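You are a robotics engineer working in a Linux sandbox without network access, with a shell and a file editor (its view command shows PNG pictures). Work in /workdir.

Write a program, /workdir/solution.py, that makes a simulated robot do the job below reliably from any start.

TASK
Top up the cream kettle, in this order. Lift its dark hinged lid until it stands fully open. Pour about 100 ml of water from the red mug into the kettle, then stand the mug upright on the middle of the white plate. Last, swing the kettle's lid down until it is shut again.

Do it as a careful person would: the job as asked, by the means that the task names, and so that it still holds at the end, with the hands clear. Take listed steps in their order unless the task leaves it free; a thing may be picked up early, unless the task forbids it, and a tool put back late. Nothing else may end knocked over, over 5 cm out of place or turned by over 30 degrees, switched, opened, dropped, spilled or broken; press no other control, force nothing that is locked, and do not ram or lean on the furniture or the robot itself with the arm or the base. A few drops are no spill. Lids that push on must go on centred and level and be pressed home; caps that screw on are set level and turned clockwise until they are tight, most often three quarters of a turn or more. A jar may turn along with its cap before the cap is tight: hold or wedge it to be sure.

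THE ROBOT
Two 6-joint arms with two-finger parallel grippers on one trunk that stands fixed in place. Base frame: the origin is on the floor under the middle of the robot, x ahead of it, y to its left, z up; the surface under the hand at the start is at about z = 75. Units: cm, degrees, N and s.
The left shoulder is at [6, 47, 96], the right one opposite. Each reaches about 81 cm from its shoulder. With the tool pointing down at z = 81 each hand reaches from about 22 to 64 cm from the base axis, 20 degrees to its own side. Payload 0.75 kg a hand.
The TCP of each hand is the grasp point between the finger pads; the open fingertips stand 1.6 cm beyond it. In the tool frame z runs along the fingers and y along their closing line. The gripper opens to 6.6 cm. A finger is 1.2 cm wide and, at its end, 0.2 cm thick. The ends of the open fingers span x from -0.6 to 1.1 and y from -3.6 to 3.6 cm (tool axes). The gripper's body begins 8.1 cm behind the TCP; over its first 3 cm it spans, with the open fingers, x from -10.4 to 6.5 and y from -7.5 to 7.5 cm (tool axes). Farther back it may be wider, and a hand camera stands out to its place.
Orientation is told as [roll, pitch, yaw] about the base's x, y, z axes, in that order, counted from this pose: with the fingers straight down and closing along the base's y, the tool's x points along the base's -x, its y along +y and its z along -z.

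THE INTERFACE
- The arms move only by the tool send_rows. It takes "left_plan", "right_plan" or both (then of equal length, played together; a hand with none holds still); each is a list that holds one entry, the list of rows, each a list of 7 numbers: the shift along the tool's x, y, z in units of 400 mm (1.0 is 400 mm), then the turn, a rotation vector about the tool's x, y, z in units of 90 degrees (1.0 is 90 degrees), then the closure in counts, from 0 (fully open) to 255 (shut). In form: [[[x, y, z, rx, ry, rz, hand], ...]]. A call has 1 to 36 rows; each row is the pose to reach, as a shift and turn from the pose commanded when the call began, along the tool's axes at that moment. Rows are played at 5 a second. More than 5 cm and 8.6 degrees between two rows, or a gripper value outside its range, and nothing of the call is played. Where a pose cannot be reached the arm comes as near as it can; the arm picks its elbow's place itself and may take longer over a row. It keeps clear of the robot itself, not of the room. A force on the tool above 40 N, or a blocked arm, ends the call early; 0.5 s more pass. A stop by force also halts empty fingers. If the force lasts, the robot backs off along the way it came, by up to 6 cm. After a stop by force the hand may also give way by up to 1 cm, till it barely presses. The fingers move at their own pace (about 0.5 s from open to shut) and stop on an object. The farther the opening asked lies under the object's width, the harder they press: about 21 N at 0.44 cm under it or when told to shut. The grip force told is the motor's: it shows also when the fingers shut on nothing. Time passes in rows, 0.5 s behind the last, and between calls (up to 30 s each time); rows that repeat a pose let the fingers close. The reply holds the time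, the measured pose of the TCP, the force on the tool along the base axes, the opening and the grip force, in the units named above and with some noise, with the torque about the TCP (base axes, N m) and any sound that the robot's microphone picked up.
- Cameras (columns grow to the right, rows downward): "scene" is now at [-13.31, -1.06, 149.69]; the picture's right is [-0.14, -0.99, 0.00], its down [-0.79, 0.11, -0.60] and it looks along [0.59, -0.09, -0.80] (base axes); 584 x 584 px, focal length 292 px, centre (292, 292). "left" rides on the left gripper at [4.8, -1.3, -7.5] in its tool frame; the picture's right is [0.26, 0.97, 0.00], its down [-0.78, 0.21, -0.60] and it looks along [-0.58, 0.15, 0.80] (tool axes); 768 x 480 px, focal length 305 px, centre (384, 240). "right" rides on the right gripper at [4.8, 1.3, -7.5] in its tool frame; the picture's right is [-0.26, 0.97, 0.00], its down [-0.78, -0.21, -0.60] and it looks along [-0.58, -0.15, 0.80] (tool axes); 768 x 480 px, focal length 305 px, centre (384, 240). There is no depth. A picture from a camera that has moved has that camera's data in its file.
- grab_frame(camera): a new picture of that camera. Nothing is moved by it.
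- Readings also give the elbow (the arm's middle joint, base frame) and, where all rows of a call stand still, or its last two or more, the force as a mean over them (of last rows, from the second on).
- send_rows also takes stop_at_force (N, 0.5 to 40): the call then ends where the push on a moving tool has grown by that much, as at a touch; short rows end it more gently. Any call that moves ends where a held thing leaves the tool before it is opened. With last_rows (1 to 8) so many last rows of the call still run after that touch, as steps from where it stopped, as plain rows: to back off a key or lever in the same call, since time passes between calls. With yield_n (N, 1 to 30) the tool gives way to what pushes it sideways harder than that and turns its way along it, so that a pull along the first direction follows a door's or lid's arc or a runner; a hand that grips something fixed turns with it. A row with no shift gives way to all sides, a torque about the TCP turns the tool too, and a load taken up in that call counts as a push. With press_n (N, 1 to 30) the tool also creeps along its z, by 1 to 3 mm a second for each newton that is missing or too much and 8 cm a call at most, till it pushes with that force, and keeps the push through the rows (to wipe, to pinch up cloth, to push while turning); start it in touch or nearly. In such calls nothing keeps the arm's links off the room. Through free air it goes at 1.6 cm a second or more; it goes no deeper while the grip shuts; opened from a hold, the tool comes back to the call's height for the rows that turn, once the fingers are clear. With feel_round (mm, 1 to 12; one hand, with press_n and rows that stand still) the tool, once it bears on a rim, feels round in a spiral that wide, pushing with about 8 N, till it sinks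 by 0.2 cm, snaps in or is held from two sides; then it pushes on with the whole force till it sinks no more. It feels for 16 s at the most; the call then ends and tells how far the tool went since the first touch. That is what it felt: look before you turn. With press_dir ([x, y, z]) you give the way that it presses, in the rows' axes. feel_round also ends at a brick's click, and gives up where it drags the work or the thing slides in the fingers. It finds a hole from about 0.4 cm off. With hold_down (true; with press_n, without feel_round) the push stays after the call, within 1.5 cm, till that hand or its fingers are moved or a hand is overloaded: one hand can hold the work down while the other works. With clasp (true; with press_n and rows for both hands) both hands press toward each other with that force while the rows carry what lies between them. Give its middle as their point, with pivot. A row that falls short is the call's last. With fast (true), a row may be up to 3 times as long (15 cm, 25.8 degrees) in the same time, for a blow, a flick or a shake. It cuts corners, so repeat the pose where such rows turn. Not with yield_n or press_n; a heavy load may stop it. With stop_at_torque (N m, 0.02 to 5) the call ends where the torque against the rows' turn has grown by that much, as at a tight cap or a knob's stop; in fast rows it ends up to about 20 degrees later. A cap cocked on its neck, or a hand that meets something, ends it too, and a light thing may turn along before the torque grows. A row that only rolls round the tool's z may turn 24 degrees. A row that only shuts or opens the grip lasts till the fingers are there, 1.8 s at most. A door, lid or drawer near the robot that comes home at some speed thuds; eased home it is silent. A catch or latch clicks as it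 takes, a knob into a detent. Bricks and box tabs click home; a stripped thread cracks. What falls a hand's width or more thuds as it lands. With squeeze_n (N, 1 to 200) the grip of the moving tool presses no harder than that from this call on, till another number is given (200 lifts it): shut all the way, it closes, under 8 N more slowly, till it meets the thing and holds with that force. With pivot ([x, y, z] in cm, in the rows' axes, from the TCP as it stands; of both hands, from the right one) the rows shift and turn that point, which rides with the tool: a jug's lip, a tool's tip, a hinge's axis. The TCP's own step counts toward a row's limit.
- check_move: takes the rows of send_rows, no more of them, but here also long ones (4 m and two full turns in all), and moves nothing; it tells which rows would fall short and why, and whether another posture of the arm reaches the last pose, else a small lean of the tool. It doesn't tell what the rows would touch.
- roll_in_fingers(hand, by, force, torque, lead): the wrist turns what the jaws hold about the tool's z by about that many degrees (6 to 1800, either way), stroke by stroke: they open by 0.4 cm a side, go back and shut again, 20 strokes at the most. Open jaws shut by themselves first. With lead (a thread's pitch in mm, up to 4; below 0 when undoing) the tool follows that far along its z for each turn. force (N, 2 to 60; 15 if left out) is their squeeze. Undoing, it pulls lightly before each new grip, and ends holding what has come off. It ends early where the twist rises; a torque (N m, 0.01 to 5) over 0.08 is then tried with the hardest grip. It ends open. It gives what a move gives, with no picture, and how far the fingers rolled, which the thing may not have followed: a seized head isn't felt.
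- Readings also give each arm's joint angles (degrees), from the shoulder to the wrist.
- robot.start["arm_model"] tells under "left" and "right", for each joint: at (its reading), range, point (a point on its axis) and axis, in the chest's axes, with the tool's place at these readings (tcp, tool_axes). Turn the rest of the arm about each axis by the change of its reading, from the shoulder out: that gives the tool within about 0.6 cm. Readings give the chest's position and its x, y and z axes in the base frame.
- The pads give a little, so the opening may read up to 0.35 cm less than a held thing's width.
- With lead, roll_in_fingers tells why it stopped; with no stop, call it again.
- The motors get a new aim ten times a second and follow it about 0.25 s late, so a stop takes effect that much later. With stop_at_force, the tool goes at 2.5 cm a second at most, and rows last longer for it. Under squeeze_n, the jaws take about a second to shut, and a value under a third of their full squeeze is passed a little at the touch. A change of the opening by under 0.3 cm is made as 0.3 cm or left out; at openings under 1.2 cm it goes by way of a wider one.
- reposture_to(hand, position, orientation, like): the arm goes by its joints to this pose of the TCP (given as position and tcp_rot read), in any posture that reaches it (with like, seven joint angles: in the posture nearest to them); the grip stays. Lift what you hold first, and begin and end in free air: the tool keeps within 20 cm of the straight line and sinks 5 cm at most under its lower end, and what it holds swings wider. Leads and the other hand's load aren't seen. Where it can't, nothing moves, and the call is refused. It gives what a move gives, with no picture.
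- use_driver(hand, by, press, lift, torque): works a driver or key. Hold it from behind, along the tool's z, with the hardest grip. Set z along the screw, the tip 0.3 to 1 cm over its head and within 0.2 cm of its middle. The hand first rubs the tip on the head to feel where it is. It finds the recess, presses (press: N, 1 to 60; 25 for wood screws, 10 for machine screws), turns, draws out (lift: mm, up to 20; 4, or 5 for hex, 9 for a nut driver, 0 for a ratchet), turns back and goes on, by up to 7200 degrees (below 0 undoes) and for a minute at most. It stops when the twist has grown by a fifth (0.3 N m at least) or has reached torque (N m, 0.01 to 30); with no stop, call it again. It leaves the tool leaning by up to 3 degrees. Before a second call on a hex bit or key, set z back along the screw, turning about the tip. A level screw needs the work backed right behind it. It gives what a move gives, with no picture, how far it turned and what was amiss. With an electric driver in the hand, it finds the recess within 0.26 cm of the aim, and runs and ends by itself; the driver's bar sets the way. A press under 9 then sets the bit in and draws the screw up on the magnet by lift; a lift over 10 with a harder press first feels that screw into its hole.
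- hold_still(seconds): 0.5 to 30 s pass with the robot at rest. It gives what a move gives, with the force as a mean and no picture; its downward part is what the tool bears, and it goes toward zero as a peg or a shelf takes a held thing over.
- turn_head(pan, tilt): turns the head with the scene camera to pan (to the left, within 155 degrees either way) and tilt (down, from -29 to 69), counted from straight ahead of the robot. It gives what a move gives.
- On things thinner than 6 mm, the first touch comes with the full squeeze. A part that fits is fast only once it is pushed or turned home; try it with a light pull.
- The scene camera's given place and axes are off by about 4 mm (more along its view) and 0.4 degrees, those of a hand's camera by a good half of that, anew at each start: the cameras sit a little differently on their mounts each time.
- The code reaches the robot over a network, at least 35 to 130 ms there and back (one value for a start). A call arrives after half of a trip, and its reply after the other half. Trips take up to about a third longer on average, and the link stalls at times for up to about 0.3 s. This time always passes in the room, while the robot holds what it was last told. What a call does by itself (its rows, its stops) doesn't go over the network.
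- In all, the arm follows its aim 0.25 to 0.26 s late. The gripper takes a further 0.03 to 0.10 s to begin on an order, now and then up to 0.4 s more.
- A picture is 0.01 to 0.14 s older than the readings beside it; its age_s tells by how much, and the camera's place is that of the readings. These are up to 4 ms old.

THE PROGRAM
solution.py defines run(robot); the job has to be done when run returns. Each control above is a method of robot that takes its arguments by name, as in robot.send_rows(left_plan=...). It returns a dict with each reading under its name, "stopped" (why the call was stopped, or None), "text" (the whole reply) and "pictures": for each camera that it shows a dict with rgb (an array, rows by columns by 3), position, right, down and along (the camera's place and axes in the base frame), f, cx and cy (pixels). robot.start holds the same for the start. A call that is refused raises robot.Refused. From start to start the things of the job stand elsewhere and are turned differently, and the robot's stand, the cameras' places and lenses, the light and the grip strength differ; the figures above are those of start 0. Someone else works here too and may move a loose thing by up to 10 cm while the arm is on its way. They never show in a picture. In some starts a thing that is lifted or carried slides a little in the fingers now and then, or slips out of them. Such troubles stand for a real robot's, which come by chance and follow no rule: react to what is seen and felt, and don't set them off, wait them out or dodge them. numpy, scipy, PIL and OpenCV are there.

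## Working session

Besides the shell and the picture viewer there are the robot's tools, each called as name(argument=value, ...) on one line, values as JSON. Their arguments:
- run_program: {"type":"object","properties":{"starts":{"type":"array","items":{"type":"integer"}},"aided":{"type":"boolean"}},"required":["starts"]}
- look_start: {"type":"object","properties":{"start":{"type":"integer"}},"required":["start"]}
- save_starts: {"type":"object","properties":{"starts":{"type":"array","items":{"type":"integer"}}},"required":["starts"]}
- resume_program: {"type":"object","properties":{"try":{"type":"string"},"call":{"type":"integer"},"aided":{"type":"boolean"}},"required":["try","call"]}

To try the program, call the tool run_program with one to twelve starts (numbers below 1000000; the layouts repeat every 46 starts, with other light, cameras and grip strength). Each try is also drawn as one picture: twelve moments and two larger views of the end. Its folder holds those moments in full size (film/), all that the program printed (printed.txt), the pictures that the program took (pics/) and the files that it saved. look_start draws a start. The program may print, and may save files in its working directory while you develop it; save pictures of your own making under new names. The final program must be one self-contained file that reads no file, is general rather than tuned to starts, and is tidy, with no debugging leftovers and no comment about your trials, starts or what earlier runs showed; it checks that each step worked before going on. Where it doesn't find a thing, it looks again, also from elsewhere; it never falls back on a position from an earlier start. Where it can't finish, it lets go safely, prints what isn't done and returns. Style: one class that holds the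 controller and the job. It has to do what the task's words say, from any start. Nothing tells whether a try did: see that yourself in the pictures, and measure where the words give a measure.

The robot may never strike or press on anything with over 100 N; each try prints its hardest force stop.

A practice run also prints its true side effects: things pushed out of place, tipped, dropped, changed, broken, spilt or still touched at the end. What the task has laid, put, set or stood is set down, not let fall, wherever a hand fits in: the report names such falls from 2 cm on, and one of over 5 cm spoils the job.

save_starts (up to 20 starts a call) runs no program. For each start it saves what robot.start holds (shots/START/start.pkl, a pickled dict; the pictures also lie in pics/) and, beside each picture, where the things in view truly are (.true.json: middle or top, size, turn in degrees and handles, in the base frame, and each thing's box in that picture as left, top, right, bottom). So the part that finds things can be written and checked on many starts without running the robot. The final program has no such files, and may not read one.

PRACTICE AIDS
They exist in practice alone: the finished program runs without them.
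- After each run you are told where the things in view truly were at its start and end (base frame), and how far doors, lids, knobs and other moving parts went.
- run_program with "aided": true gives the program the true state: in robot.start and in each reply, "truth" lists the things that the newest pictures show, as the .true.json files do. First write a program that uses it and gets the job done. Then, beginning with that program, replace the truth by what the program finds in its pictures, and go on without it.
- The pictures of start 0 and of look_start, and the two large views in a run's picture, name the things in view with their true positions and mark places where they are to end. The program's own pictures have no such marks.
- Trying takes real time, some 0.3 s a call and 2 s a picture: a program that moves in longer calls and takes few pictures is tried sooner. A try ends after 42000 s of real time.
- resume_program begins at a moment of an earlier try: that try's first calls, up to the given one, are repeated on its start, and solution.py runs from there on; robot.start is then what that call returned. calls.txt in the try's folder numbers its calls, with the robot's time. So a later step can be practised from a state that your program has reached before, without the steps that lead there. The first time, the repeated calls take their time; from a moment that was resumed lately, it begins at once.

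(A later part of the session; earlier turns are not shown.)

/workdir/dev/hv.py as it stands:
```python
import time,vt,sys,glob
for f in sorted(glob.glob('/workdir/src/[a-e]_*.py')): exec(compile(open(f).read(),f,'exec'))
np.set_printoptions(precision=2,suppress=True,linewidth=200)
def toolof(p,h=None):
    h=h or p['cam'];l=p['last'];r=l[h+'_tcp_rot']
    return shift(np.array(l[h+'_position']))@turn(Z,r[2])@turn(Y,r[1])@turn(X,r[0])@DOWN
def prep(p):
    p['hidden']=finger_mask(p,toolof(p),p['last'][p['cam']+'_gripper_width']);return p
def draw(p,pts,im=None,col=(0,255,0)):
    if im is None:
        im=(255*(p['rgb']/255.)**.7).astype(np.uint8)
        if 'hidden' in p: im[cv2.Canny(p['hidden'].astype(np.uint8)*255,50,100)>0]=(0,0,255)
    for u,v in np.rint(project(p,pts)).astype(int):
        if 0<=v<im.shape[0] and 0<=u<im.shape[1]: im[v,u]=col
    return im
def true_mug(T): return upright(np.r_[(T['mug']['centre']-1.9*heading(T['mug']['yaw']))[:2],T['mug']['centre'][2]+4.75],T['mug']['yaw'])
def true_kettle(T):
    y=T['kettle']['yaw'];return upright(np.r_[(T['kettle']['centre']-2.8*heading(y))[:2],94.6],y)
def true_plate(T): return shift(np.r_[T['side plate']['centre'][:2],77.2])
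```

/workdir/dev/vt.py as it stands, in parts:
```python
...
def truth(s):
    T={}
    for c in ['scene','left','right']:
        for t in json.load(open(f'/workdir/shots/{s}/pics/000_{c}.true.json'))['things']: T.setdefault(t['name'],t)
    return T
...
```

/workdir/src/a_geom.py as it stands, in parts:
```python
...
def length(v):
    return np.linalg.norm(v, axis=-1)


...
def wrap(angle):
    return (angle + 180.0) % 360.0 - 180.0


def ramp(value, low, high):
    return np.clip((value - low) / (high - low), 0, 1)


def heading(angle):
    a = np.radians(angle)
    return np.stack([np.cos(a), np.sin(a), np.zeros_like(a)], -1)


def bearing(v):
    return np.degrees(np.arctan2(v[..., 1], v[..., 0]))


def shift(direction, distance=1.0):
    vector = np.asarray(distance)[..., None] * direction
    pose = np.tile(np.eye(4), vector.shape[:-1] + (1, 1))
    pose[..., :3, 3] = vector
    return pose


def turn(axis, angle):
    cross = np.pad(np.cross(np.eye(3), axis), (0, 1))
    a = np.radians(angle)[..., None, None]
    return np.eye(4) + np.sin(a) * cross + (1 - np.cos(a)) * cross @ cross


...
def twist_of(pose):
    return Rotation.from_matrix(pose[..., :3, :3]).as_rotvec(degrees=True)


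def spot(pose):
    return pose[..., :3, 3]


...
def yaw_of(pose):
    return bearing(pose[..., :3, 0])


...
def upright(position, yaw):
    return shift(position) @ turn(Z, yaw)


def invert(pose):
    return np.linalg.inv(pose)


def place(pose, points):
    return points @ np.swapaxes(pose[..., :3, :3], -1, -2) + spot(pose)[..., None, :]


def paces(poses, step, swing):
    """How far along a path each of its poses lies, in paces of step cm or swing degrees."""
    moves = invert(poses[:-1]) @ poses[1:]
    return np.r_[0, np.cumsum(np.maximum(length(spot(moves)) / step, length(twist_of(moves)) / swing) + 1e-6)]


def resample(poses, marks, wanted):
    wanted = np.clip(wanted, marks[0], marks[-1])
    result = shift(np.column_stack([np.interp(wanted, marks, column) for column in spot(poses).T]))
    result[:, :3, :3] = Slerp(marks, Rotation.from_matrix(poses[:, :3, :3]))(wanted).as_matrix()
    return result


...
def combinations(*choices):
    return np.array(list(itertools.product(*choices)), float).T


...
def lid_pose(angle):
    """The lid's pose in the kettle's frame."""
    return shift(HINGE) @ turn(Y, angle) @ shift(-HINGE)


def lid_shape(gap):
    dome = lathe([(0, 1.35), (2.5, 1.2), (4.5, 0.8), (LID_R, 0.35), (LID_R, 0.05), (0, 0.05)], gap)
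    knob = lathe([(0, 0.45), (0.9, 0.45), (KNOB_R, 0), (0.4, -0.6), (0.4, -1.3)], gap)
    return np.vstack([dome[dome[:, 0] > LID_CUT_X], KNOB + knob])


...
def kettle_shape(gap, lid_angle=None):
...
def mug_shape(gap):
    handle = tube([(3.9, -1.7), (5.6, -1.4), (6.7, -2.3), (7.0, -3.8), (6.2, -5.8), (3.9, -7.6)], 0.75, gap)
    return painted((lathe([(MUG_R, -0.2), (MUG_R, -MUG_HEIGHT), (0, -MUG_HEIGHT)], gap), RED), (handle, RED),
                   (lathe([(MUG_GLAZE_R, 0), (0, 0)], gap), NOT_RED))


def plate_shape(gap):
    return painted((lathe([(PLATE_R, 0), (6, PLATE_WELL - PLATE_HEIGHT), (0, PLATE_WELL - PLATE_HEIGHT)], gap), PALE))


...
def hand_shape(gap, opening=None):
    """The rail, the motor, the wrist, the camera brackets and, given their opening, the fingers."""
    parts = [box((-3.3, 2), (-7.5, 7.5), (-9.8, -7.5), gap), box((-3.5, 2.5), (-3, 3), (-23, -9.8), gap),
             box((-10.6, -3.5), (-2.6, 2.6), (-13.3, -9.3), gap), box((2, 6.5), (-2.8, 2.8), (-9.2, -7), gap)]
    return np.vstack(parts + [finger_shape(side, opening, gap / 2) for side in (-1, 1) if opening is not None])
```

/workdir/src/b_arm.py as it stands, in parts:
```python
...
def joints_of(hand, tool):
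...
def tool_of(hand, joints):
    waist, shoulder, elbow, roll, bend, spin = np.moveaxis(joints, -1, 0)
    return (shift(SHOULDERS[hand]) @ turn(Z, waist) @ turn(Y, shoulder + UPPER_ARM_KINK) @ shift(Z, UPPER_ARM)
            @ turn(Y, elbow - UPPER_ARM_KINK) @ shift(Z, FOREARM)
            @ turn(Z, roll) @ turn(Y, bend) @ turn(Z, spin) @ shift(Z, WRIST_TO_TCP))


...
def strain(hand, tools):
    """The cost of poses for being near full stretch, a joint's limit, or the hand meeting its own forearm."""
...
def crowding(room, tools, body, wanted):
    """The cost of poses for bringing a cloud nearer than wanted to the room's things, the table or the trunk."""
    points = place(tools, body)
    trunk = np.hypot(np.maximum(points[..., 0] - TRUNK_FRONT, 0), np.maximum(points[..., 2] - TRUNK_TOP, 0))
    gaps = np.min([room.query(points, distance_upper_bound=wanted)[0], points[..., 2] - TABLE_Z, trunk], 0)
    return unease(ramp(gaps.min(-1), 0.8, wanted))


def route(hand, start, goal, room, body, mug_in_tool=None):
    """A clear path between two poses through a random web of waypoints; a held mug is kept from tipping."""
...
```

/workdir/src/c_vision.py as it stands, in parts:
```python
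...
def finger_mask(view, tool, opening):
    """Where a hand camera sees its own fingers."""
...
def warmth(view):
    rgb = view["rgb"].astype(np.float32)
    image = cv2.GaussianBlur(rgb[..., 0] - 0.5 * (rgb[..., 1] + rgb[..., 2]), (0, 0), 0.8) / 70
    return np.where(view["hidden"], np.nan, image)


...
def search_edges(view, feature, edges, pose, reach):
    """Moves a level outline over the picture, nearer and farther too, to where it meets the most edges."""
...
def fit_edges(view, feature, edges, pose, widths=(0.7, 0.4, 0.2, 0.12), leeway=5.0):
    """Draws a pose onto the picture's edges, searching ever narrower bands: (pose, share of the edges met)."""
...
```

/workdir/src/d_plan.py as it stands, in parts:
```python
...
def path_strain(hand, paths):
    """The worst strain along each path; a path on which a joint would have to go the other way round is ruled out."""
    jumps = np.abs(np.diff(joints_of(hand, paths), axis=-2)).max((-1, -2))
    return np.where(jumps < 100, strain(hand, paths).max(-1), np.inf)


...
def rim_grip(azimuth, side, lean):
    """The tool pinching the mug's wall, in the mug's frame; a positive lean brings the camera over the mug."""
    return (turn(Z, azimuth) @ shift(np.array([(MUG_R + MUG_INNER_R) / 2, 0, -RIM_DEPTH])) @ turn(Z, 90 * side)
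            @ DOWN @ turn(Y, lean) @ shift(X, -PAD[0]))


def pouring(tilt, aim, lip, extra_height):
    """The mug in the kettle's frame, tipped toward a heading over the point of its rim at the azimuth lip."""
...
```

```bash
cd /workdir/dev; cat > t3.py <<'E'
from hv import *
body=hand_shape(2,.5);m0=mug_shape(1.2)[0];m=m0[m0[:,0]<4]
room=cKDTree(kettle_shape(.7,82)[0]+[50,0,94.6]);lid=cKDTree(place(lid_pose(82),lid_shape(.7))+[50,0,94.6]);K0=shift(np.array([50,0,94.6]))
tilt=np.array([48,60,74,86.])
def crw(paths,mugs,m): return np.concatenate([crowding(room,K0@paths[i:i+100],body,4).max(-1)+crowding(lid,K0@mugs[i:i+100],m,2.5).max(-1) for i in range(0,len(paths),100)])
C=combinations(range(0,360,10),range(-90,91,30),(-1,1),(-60,-45,-30,30,45,60),(0,4,8))
aim,off,side,lean,ex=C[...,None]
mugs=pouring(tilt,aim,180+off,np.maximum(0,ex-np.array([3.5,1.8,.3,0])));paths=mugs@rim_grip(0*off,side,lean);cr=crw(paths,mugs,m)
D=combinations(range(0,360,10),range(70,291,20),(-1,1),(0,15,30,45,60),(0,3))
aim,lip,side,lean,ex=D[...,None]
mugs2=pouring(tilt,aim,lip,ex);paths2=mugs2@shift(np.array([6.3,0,-2.3]))@turn(Y,lean)@turn(Z,90+90*side)@DOWN;cr2=crw(paths2,mugs2,m0)
for s in range(36):
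    T=vt.truth(s);k=true_kettle(T);o=f"{s:2d} {length((spot(k)-SHOULDERS['left'])[:2]):.0f} {wrap(yaw_of(k)-bearing(spot(k)-SHOULDERS['left'])):4.0f}"
    c=path_strain('left',k@paths)+cr+(C[1]/90)**2+(C[3]/45)**2+C[4]/6
    for mk in (abs(C[3])<=30,abs(C[3])<=45,abs(C[3])<=60):
        i=np.argmin(np.where(mk,c,np.inf));o+=' | '+(f'{c[i]:4.1f} '+' '.join('%3d'%v for v in C[:,i]) if c[i]<20 and mk[i] else ' '*24)
    for h in SHOULDERS:
        c=path_strain(h,k@paths2)+cr2+(D[3]/60)**2+D[4]/6
        for mk in (D[2]<0,D[2]>0)[:2 if h=='left' else 1]:
            i=np.argmin(np.where(mk,c,np.inf));o+=' # '+(f'{c[i]:4.1f} '+' '.join('%3d'%v for v in D[:,i]) if c[i]<20 and mk[i] else ' '*24)
    print(o)
E
time python3 t3.py
```

```text
 0 49   99 |  1.3  70  30  -1  30   4 |  1.0  70   0  -1  45   0 |  1.0  70   0  -1  45   0 #  0.1  70 250  -1  15   0 #  0.6   0 210   1  45   0 #  0.6 290  90  -1  45   0
 1 53   12 |  0.8 280   0  -1 -30   0 |  0.8 280   0  -1 -30   0 |  0.8 280   0  -1 -30   0 #  0.3  70 210  -1  30   0 #  0.2  60 250   1  30   0 #  0.7 310  90  -1  45   0
 2 57  148 |  3.1 320 -30  -1  30   8 |  2.3  20   0  -1  45   4 |  2.3  20   0  -1  45   4 #  0.5  30 270  -1  30   0 #  0.9 340 230   1  45   0 #  1.0  20 270  -1  60   0
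 3 59 -176 |  6.2  50   0  -1 -30   8 |  2.5  80  30   1  45   8 |  2.5  80  30   1  45   8 #  1.3  60 130  -1  45   3 #  1.2  60 130   1  45   3 #  1.0  30 270  -1  60   0
 4 59  107 |  1.3  70  30  -1  30   4 |  1.3  70  30  -1  30   4 |  1.3  70  30  -1  30   4 #  0.3  60 270  -1  30   0 #  0.6   0 230   1  45   0 #                         
 5 60  145 |  6.2 310   0   1 -30   8 |  2.5 300 -30  -1  45   8 |  2.5 300 -30  -1  45   8 #  0.5  30 270  -1  30   0 #  0.7 340 230   1  45   0 #  0.5  30 270  -1  30   0
 6 51  120 |  1.3  70  30  -1  30   4 |  1.0  70   0  -1  45   0 |  1.0  70   0  -1  45   0 #  0.1  70 250  -1  15   0 #  0.6   0 210   1  45   0 #                         
 7 55  140 |  1.4  70  30  -1  30   4 |  1.4  70  30  -1  30   4 |  1.4  70  30  -1  30   4 #  0.3  40 270  -1  30   0 #  0.6 340 230   1  45   0 #  1.8  50 290  -1  60   3
 8 56 -106 |  1.3 290 -30   1  30   4 |  1.0 290   0   1  45   0 |  1.0 290   0   1  45   0 #  0.1 290 110  -1  15   0 #  0.6  10 150   1  45   0 #  1.8 290 230  -1  60   3
 9 52  141 |  1.3  70  30  -1  30   4 |  1.3  70  30  -1  30   4 |  1.3  70  30  -1  30   4 #  0.1  60 250  -1  15   0 #  0.6 340 210   1  45   0 #  1.0  30 270  -1  60   0
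10 63 -146 |  6.7  10   0  -1 -30   8 |  6.7  10   0  -1 -30   8 |  3.2  60  30   1  60   8 #  1.1   0  90  -1  60   0 #  1.2  50 130   1  45   3 #                         
11 50   22 |  0.8 280   0  -1 -30   0 |  0.8 280   0  -1 -30   0 |  0.8 280   0  -1 -30   0 #  0.3  60 270  -1  30   0 #  0.2  60 250   1  30   0 #                         
12 47  142 |  1.3  70  30  -1  30   4 |  1.1  70   0  -1  45   0 |  1.1  70   0  -1  45   0 #  0.1  70 250  -1  15   0 #  0.6 300 190   1  45   0 #  0.6  40 270  -1  45   0
13 52  137 |  1.3  70  30  -1  30   4 |  1.3  70  30  -1  30   4 |  1.3  70  30  -1  30   4 #  0.1  60 250  -1  15   0 #  0.6 340 210   1  45   0 #  0.6  40 270  -1  45   0
14 52  108 |  1.3  70  30  -1  30   4 |  1.0  70   0  -1  45   0 |  1.0  70   0  -1  45   0 #  0.1  70 250  -1  15   0 #  0.6   0 210   1  45   0 #                         
15 49  131 |  1.3  70  30  -1  30   4 |  1.0  70   0  -1  45   0 |  1.0  70   0  -1  45   0 #  0.1  70 250  -1  15   0 #  0.6   0 210   1  45   0 #  0.3  60 270  -1  30   0
16 56  -75 |  1.3 300  30  -1 -30   4 |  1.0 290   0   1  45   0 |  1.0 290   0   1  45   0 #  0.2 310 130  -1  30   0 #  0.4 300 130   1  30   0 #                         
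17 53  117 |  1.3  70  30  -1  30   4 |  1.1  70   0  -1  45   0 |  1.1  70   0  -1  45   0 #  0.1  70 250  -1  15   0 #  0.6 340 210   1  45   0 #  0.9  60 270  -1  45   0
18 61  152 |  6.2 310   0   1 -30   8 |  3.2 300 -30  -1  45   8 |  3.2 290 -30  -1  60   8 #  1.1   0 270  -1  60   0 #  1.1 320 230   1  45   3 #  1.0  10 270  -1  60   0
19 52 -116 |  1.3 290 -30   1  30   4 |  1.0 290   0   1  45   0 |  1.0 290   0   1  45   0 #  0.1 290 110  -1  15   0 #  0.6   0 150   1  45   0 #  3.0 340 270  -1  60   0
20 58  107 |  1.3  70  30  -1  30   4 |  1.3  70  30  -1  30   4 |  1.3  70  30  -1  30   4 #  0.1  70 250  -1  15   0 #  0.6 340 210   1  45   0 #  0.6  70 270  -1  45   0
21 66  135 |  9.1 100 -30  -1 -30   8 |  8.6 330   0   1 -45   8 |  3.7  20  30  -1  60   8 #  1.0  10 270  -1  60   0 #  1.1 340 250   1  45   3 #  0.6  30 270  -1  45   0
22 55  112 |  1.3  70  30  -1  30   4 |  1.3  70  30  -1  30   4 |  1.3  70  30  -1  30   4 #  0.1  70 250  -1  15   0 #  0.6 340 210   1  45   0 #  0.6  60 270  -1  45   0
23 50  124 |  1.3  70  30  -1  30   4 |  1.0  70   0  -1  45   0 |  1.0  70   0  -1  45   0 #  0.1  70 250  -1  15   0 #  0.6   0 210   1  45   0 #  1.0  50 270  -1  60   0
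24 55  -96 |  1.3 290 -30   1  30   4 |  1.0 290   0   1  45   0 |  1.0 290   0   1  45   0 #  0.3 300  90  -1  30   0 #  0.6   0 150   1  45   0 #                         
25 52  -37 |  0.8 280   0  -1 -30   0 |  0.8 280   0  -1 -30   0 |  0.8 280   0  -1 -30   0 #  0.3 300  90  -1  30   0 #  0.2 300 110   1  30   0 #                         
26 57  -73 |  1.3 300  30  -1 -30   4 |  1.0 290   0   1  45   0 |  1.0 290   0   1  45   0 #  0.2 310 130  -1  30   0 #  0.3 300 130   1  30   0 #                         
27 48   30 |  0.8  80   0   1 -30   0 |  0.8  80   0   1 -30   0 |  0.8  80   0   1 -30   0 #  0.3  60 270  -1  30   0 #  0.2  60 250   1  30   0 #  1.0 340  90  -1  60   0
28 50    1 |  0.8 280   0  -1 -30   0 |  0.8 280   0  -1 -30   0 |  0.8 280   0  -1 -30   0 #  0.3  70 270  -1  30   0 #  0.2  60 250   1  30   0 #                         
29 55 -127 |  1.3 290 -30   1  30   4 |  1.3 290 -30   1  30   4 |  1.3 290 -30   1  30   4 #  0.1 300 110  -1  15   0 #  0.6  10 130   1  45   0 #                         
30 54  125 |  1.3  70  30  -1  30   4 |  1.3  70  30  -1  30   4 |  1.3  70  30  -1  30   4 #  0.1  60 250  -1  15   0 #  0.6 340 210   1  45   0 #                         
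31 53   62 |  1.3  60 -30   1 -30   4 |  1.3  60 -30   1 -30   4 |  1.3  60 -30   1 -30   4 #  0.2  50 230  -1  30   0 #  0.2  60 250   1  30   0 #  0.6 310  90  -1  45   0
32 42 -160 |  1.3 290 -30   1  30   4 |  1.1 290   0   1  45   0 |  1.1 290   0   1  45   0 #  0.1 290 110  -1  15   0 #  0.4 290 170   1  30   0 #                         
33 53  -39 |  0.8 280   0  -1 -30   0 |  0.8 280   0  -1 -30   0 |  0.8 280   0  -1 -30   0 #  0.3 300 130  -1  30   0 #  0.2 300 110   1  30   0 #  1.9  30 110  -1  60   0
34 54 -159 |  1.9  30  30   1  30   8 |  1.9  30  30   1  30   8 |  1.9  30  30   1  30   8 #  0.5 330  90  -1  30   0 #  0.8  50 150   1  30   3 #                         
35 56   20 |  0.8  80   0   1 -30   0 |  0.8  80   0   1 -30   0 |  0.8  80   0   1 -30   0 #  0.1  70 230  -1  15   0 #  0.2  60 250   1  30   0 #  1.0 350  90  -1  60   0
real	0m26.188s
user	0m25.569s
sys	0m0.804s
```

```bash
cd /workdir; cat > src/e_ctrl.py <<'E'
# ---------------------------------------------------------------- the controller and the job

class KettleJob:
    def __init__(self, robot):
        self.robot = robot
        self.readings = robot.start
        self.commanded = {hand: self.tool(hand) for hand in SHOULDERS}
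        self.aimed = dict(self.commanded)
        self.play = {hand: np.zeros(6) for hand in SHOULDERS}
        self.opening = {hand: FULL_OPENING for hand in SHOULDERS}
        self.things = {}
        self.lid_angle = 0.0
        self.holder, self.mug_in_tool = None, None

    # ------------------------------------------------------------ moving

    def tool(self, hand):
        roll, pitch, yaw = self.readings[hand + "_tcp_rot"]
        return shift(np.array(self.readings[hand + "_position"])) @ turn(Z, yaw) @ turn(Y, pitch) @ turn(X, roll) @ DOWN

    def width(self, hand):
        return self.readings[hand + "_gripper_width"]

    def send(self, hand, commands, openings, **limits):
        steps = invert(self.commanded[hand]) @ commands
        rows = np.column_stack([spot(steps) / 40, twist_of(steps) / 90, 255 * ramp(openings, FULL_OPENING, 0)])
        self.readings = self.robot.send_rows(**{hand + "_plan": [rows.tolist()]}, **limits)
        self.commanded[hand], self.opening[hand] = commands[-1], openings[-1]
        if self.readings["stopped"]:
            self.commanded[hand] = self.aimed[hand] = self.tool(hand)
            self.play[hand] = np.zeros(6)
        return not self.readings["stopped"]

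    def grip(self, hand, opening, rows=3, **limits):
        return self.send(hand, np.tile(self.commanded[hand], (rows, 1, 1)), np.full(rows, float(opening)), **limits)

    def move(self, hand, poses, pace=1.0, touching=False, opening=None, **limits):
        """Eases the tool along a path, making up for the joints' sag and friction. False if the robot stopped it.

        In free air the path starts where the tool is. In touch with something it starts where the tool was last
        aimed, so that the push doesn't build up from move to move.
        """
        poses = np.array([self.aimed[hand] if touching else self.tool(hand), *poses])
        marks = paces(poses, 1.9 * pace, 4.0 * pace)
        calls = int(np.ceil(marks[-1] / 34))
        rows = int(np.ceil(marks[-1] / calls)) + 1
        ease = (1 - np.cos(np.linspace(0, np.pi, rows + 1)[1:])) / 2
        openings = self.opening[hand], self.opening[hand] if opening is None else opening
        before = joints_of(hand, poses[0])
        sag = joints_of(hand, self.commanded[hand]) - before - self.play[hand]
        self.aimed[hand] = poses[-1]
        for call in range(calls):
            shares, commands = (call + ease) / calls, []
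            for joints in joints_of(hand, resample(poses, marks, shares * marks[-1])):
                self.play[hand] = np.clip(self.play[hand] + np.clip(6 * (joints - before), -1.2, 1.2), -JOINT_PLAY, JOINT_PLAY)
                commands.append(joints + sag + self.play[hand])
                before = joints
            if not self.send(hand, tool_of(hand, np.array(commands)), np.interp(shares, [0, 1], openings), **limits):
                return False
        return True

    def settle(self, hand, pose, tolerance=0.25, pace=0.5):
        for _ in range(3):
            if not self.move(hand, [pose], pace):
                return False
            if length(spot(self.tool(hand)) - spot(pose)) < tolerance:
                break
        return True

    def room(self, *names):
        shapes = {"kettle": kettle_shape(0.8, self.lid_angle), "mug": mug_shape(0.8), "plate": plate_shape(0.8)}
        return cKDTree(np.vstack([place(self.things[name], shapes[name][0]) for name in names]))

    def travel(self, hand, goal):
        body = hand_shape(2.0, self.opening[hand])
        if hand == self.holder:
            body = np.vstack([body, place(self.mug_in_tool, mug_shape(1.2)[0])])
            legs = route(hand, self.tool(hand), goal, self.room("kettle", "plate"), body, self.mug_in_tool)
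        else:
            legs = route(hand, self.tool(hand), goal, self.room("kettle", "mug", "plate"), body)
        return all(self.move(hand, leg[1:], 0.6 if hand == self.holder else 1.0) for leg in legs)

    def stand_aside(self, hand):
        """Swings a raised arm about its shoulder, out of the head camera's view of the table."""
        joints = np.tile(joints_of(hand, self.tool(hand)), (20, 1))
        joints[:, 0] = np.linspace(joints[0, 0], 18 * np.sign(SHOULDERS[hand][1]), 20)
        self.move(hand, tool_of(hand, joints[1:]))

    def park(self, hand):
        outward = 18 * np.sign(SHOULDERS[hand][1])
        self.travel(hand, upright(SHOULDERS[hand] + 34 * heading(outward) + 14 * Z, outward) @ DOWN)

    # ------------------------------------------------------------ looking

    def picture(self, camera):
        view = dict(self.robot.grab_frame(camera=camera)["pictures"][camera])
        view.update({key: np.asarray(view[key], float) for key in ("position", "right", "down", "along")})
        if camera in SHOULDERS:
            view["hidden"] = finger_mask(view, self.tool(camera), self.width(camera))
        return view

E
cat > dev/harness.py <<'E'


import pickle, sys, time, traceback
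np.set_printoptions(precision=2, suppress=True, linewidth=220)
class Tap:
    """Wraps the robot: logs every call with the truth."""
    def __init__(s, robot):
        s.r = robot; s.start = robot.start; s.Refused = robot.Refused; s.log = []; s.T = {}; s.f = open('dev.txt', 'w'); s.n = 0; s.np = 0; s.job = None
        s.take(robot.start, 'start')
    def take(s, rep, tag):
        for t in rep.get('truth') or []:
            if t['name'] == 'mug' and abs(t['size'][1] - 7.8) > .05: continue
            s.T[t['name']] = t
        rep = dict(rep)
        if s.job is not None:
            j = s.job; rep['job'] = dict(things={k: v.copy() for k, v in j.things.items()}, mug_in_tool=j.mug_in_tool, holder=j.holder, lid_angle=j.lid_angle, commanded=dict(j.commanded), aimed=dict(j.aimed), play=dict(j.play))
        s.log.append((tag, rep))
    def say(s, *a): print(*a, file=s.f)
    def truth(s):
        T = s.T
        if not all(k in T for k in ('kettle lid', 'kettle', 'mug')): return ''
        return f"| lid {T['kettle lid']['now']} K {T['kettle']['centre']} {T['kettle']['yaw']} {T['kettle']['tilt']} M {T['mug']['centre']} {T['mug']['yaw']} {T['mug']['tilt']}".replace(', ', ',')
    def __getattr__(s, name):
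        def call(**kw):
            st = [f.name for f in traceback.extract_stack()[:-1]]
            st = [n for n in st[st.index('dev_run') + 1:] if n not in ('send', '<genexpr>', '<lambda>', 'picture', 'run', 'attempt')]
            tag = '>'.join(st[-3:])
            rep = getattr(s.r, name)(**kw); s.n += 1; s.take(rep, tag); s.log[-1][1]['args'] = kw
            if name == 'grab_frame':
                s.say(s.n, tag, 'PIC', s.np, kw['camera']); s.np += 1
            else:
                s.np += len(rep.get('pictures') or {})
                h = 'right' if 'right_plan' in kw else 'left' if 'left_plan' in kw else (s.job and s.job.holder) or 'left'
                ex = {k: v for k, v in rep.items() if not k.startswith(('left', 'right', 'chest', 'head')) and k not in ('text', 'truth', 'pictures', 'time_s', 'stops so far') and v is not None}
                err = np.array(rep[h + '_position']) - spot(s.job.aimed[h])
                s.say(s.n, tag, h[0], 't', rep['time_s'], np.round(rep[h + '_position'], 1), 'e', np.round(err, 1), 'F', np.round(rep[h + '_force']).astype(int), 'w', rep[h + '_gripper_width'], s.truth(), ex or '')
            return rep
        return call
    def true(s, name):
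        T = s.T
        if name == 'mug': return upright(np.r_[(T['mug']['centre'] - 1.9 * heading(T['mug']['yaw']))[:2], T['mug']['centre'][2] + 4.75], T['mug']['yaw'])
        if name == 'kettle': return upright(np.r_[(T['kettle']['centre'] - 2.8 * heading(T['kettle']['yaw']))[:2], 94.6], T['kettle']['yaw'])
        return shift(np.r_[T['side plate']['centre'][:2], 77.2])
def dev_run(robot, make, body):
    tap = Tap(robot); t0 = time.process_time()
    try:
        job = make(tap); tap.job = job; body(job, tap)
    except Exception:
        tap.say(traceback.format_exc()); print(traceback.format_exc()[-700:])
    finally:
        tap.say('cpu', time.process_time() - t0); tap.f.close(); pickle.dump(tap.log, open('log.pkl', 'wb'))
def fmt(p): return f'{spot(p)} {twist_of(p)}'
E
cat > dev/mk.sh <<'E'
#!/bin/bash
# mk.sh experiment.py -> solution.py
cd /workdir; cat src/[a-g]_*.py dev/harness.py dev/$1 > solution.py; python3 -c "import ast;ast.parse(open('/workdir/solution.py').read())"
E
chmod +x dev/mk.sh
cat > dev/e6.py <<'E'
def body(j, tap):
    h = 'right'
    j.stand_aside('left'); j.picture('scene')
    for n in ('kettle', 'mug', 'plate'): j.things[n] = tap.true(n)
    def see(guess):
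        v = j.picture(h); f = warmth(v)
        b, q = fit_edges(v, f, MUG_RIM, search_edges(v, f, MUG_RIM, guess, 3))
        tap.say('   fit', fmt(invert(tap.true('mug')) @ b), q); return b if q > .3 else guess
    first = True
    for lean, at in ((60, (6.1, 0, -1.7)), (45, (6.0, 0, -1.9)), (45, (5.9, 0, -3.2)), (25, (6.3, 0, -3.0)), (25, (5.8, 0, -5.5))):
        g = shift(np.array(at)) @ turn(Y, lean) @ DOWN @ shift(X, -.2)
        m = j.things['mug'] = tap.true('mug')
        tap.say('== lean', lean, at, strain(h, m @ g))
        if not np.isfinite(strain(h, m @ g)): continue
        j.grip(h, 4.5)
        if first: j.travel(h, m @ shift(Z, 2) @ g @ shift(Z, -5))
        else: j.move(h, [m @ shift(Z, 2) @ g @ shift(Z, -5)])
        first = False
        m = see(tap.true('mug'))
        j.settle(h, m @ g @ shift(Z, -4)); j.settle(h, m @ g); j.picture(h)
        j.grip(h, 0, 7, squeeze_n=6); j.grip(h, 0, 3, squeeze_n=200)
        p = j.tool(h)
        j.move(h, [shift(Z, 2) @ p], .3); tap.hold_still(seconds=2); j.picture(h)
        if tap.T['mug']['tilt'] < 7:
            j.move(h, [shift(Z, 5) @ p], .3); tap.hold_still(seconds=4); j.picture(h)
        j.move(h, [p], .3)
        j.grip(h, 4.5)
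        j.move(h, [p @ shift(Z, -6)]); j.picture(h)
def run(robot): dev_run(robot, KettleJob, body)
E
dev/mk.sh e6.py
```

```text
(no output)
```

run_program(starts=[10,20], aided=true)

```text
start 10: the program ran to its end; ended at 188 s after 115 calls; force stops 0; side effects: spilled 13 ml or g; something was spilt; picture: runs/009_start10/film.png
truly, at the start (base frame, cm): kettle lid middle [61.9, 18.9, 94.9], turned to -0.0 degrees (shut 0.0, open 82.0); mug middle [37.5, -3.7, 79.7], turned -166.0 degrees; kettle middle [59.1, 18.6, 84.8], turned -173.0 degrees; side plate middle [33.9, -23.0, 76.1], turned -89.0 degrees; teaspoon middle [40.0, 75.0, 75.7], turned -90.0 degrees
truly, at the end (base frame, cm): kettle lid middle [61.9, 18.9, 94.9], turned to -0.0 degrees (shut 0.0, open 82.0); mug middle [38.2, -1.2, 79.7], turned -139.0 degrees; kettle middle [59.1, 18.6, 84.8], turned -173.0 degrees; side plate middle [33.9, -23.0, 76.1], turned -89.0 degrees; checked tea towel middle [72.9, -10.7, 75.2], its own corners [[67.0, -29.5, 75.1], [66.9, -29.4, 75.3], [92.4, -13.5, 75.3], [92.5, -13.6, 75.1]], 51% lying open; kettle switch middle [55.6, 28.0, 77.2], turned to 0.0 degrees (shut 0.0, open 14.0); lid middle [62.0, 47.0, 85.3], turned -80.0 degrees; teaspoon middle [40.0, 75.0, 75.7], turned -90.0 degrees
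truly, parts that move: kettle lid turns from 0 (shut) to 82 (open) degrees: -0 at the start, -0 to -0 on the way, -0 at the end; kettle switch turns from 0 (shut) to 14 (open) degrees: -0 at the start, -0 to -0 on the way, 0 at the end

start 20: the program ran to its end; ended at 123 s after 82 calls; force stops 0; side effects: none; picture: runs/009_start20/film.png
truly, at the start (base frame, cm): kettle lid middle [49.3, 8.6, 94.9], turned to -0.0 degrees (shut 0.0, open 82.0); mug middle [34.1, -10.2, 79.7], turned -78.0 degrees; kettle middle [50.5, 11.2, 84.8], turned 65.0 degrees; side plate middle [33.6, -44.2, 76.1], turned -124.0 degrees
truly, at the end (base frame, cm): kettle lid middle [49.3, 8.6, 94.9], turned to -0.0 degrees (shut 0.0, open 82.0); mug middle [35.4, -11.7, 79.7], turned -96.0 degrees; kettle middle [50.5, 11.2, 84.8], turned 65.0 degrees; side plate middle [33.6, -44.2, 76.1], turned -124.0 degrees; checked tea towel middle [67.9, -25.7, 75.2], its own corners [[62.0, -44.5, 75.1], [61.9, -44.4, 75.3], [87.4, -28.5, 75.3], [87.5, -28.6, 75.1]], 51% lying open; dial middle [55.0, 69.5, 79.8], turned to 0.0 degrees (shut 0.0, open 355.0); kitchen timer middle [55.0, 69.5, 76.7], turned -75.0 degrees; teaspoon middle [35.0, 60.0, 75.7], turned -90.0 degrees; lid middle [57.0, 32.0, 85.3], turned -80.0 degrees; steel mixing bowl middle [77.6, -18.5, 80.2], turned -90.0 degrees
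truly, parts that move: kettle lid turns from 0 (shut) to 82 (open) degrees: -0 at the start, -0 to -0 on the way, -0 at the end; dial turns from 0 (shut) to 355 (open) degrees: 0 at the start, 0 to 0 on the way, 0 at the end
```

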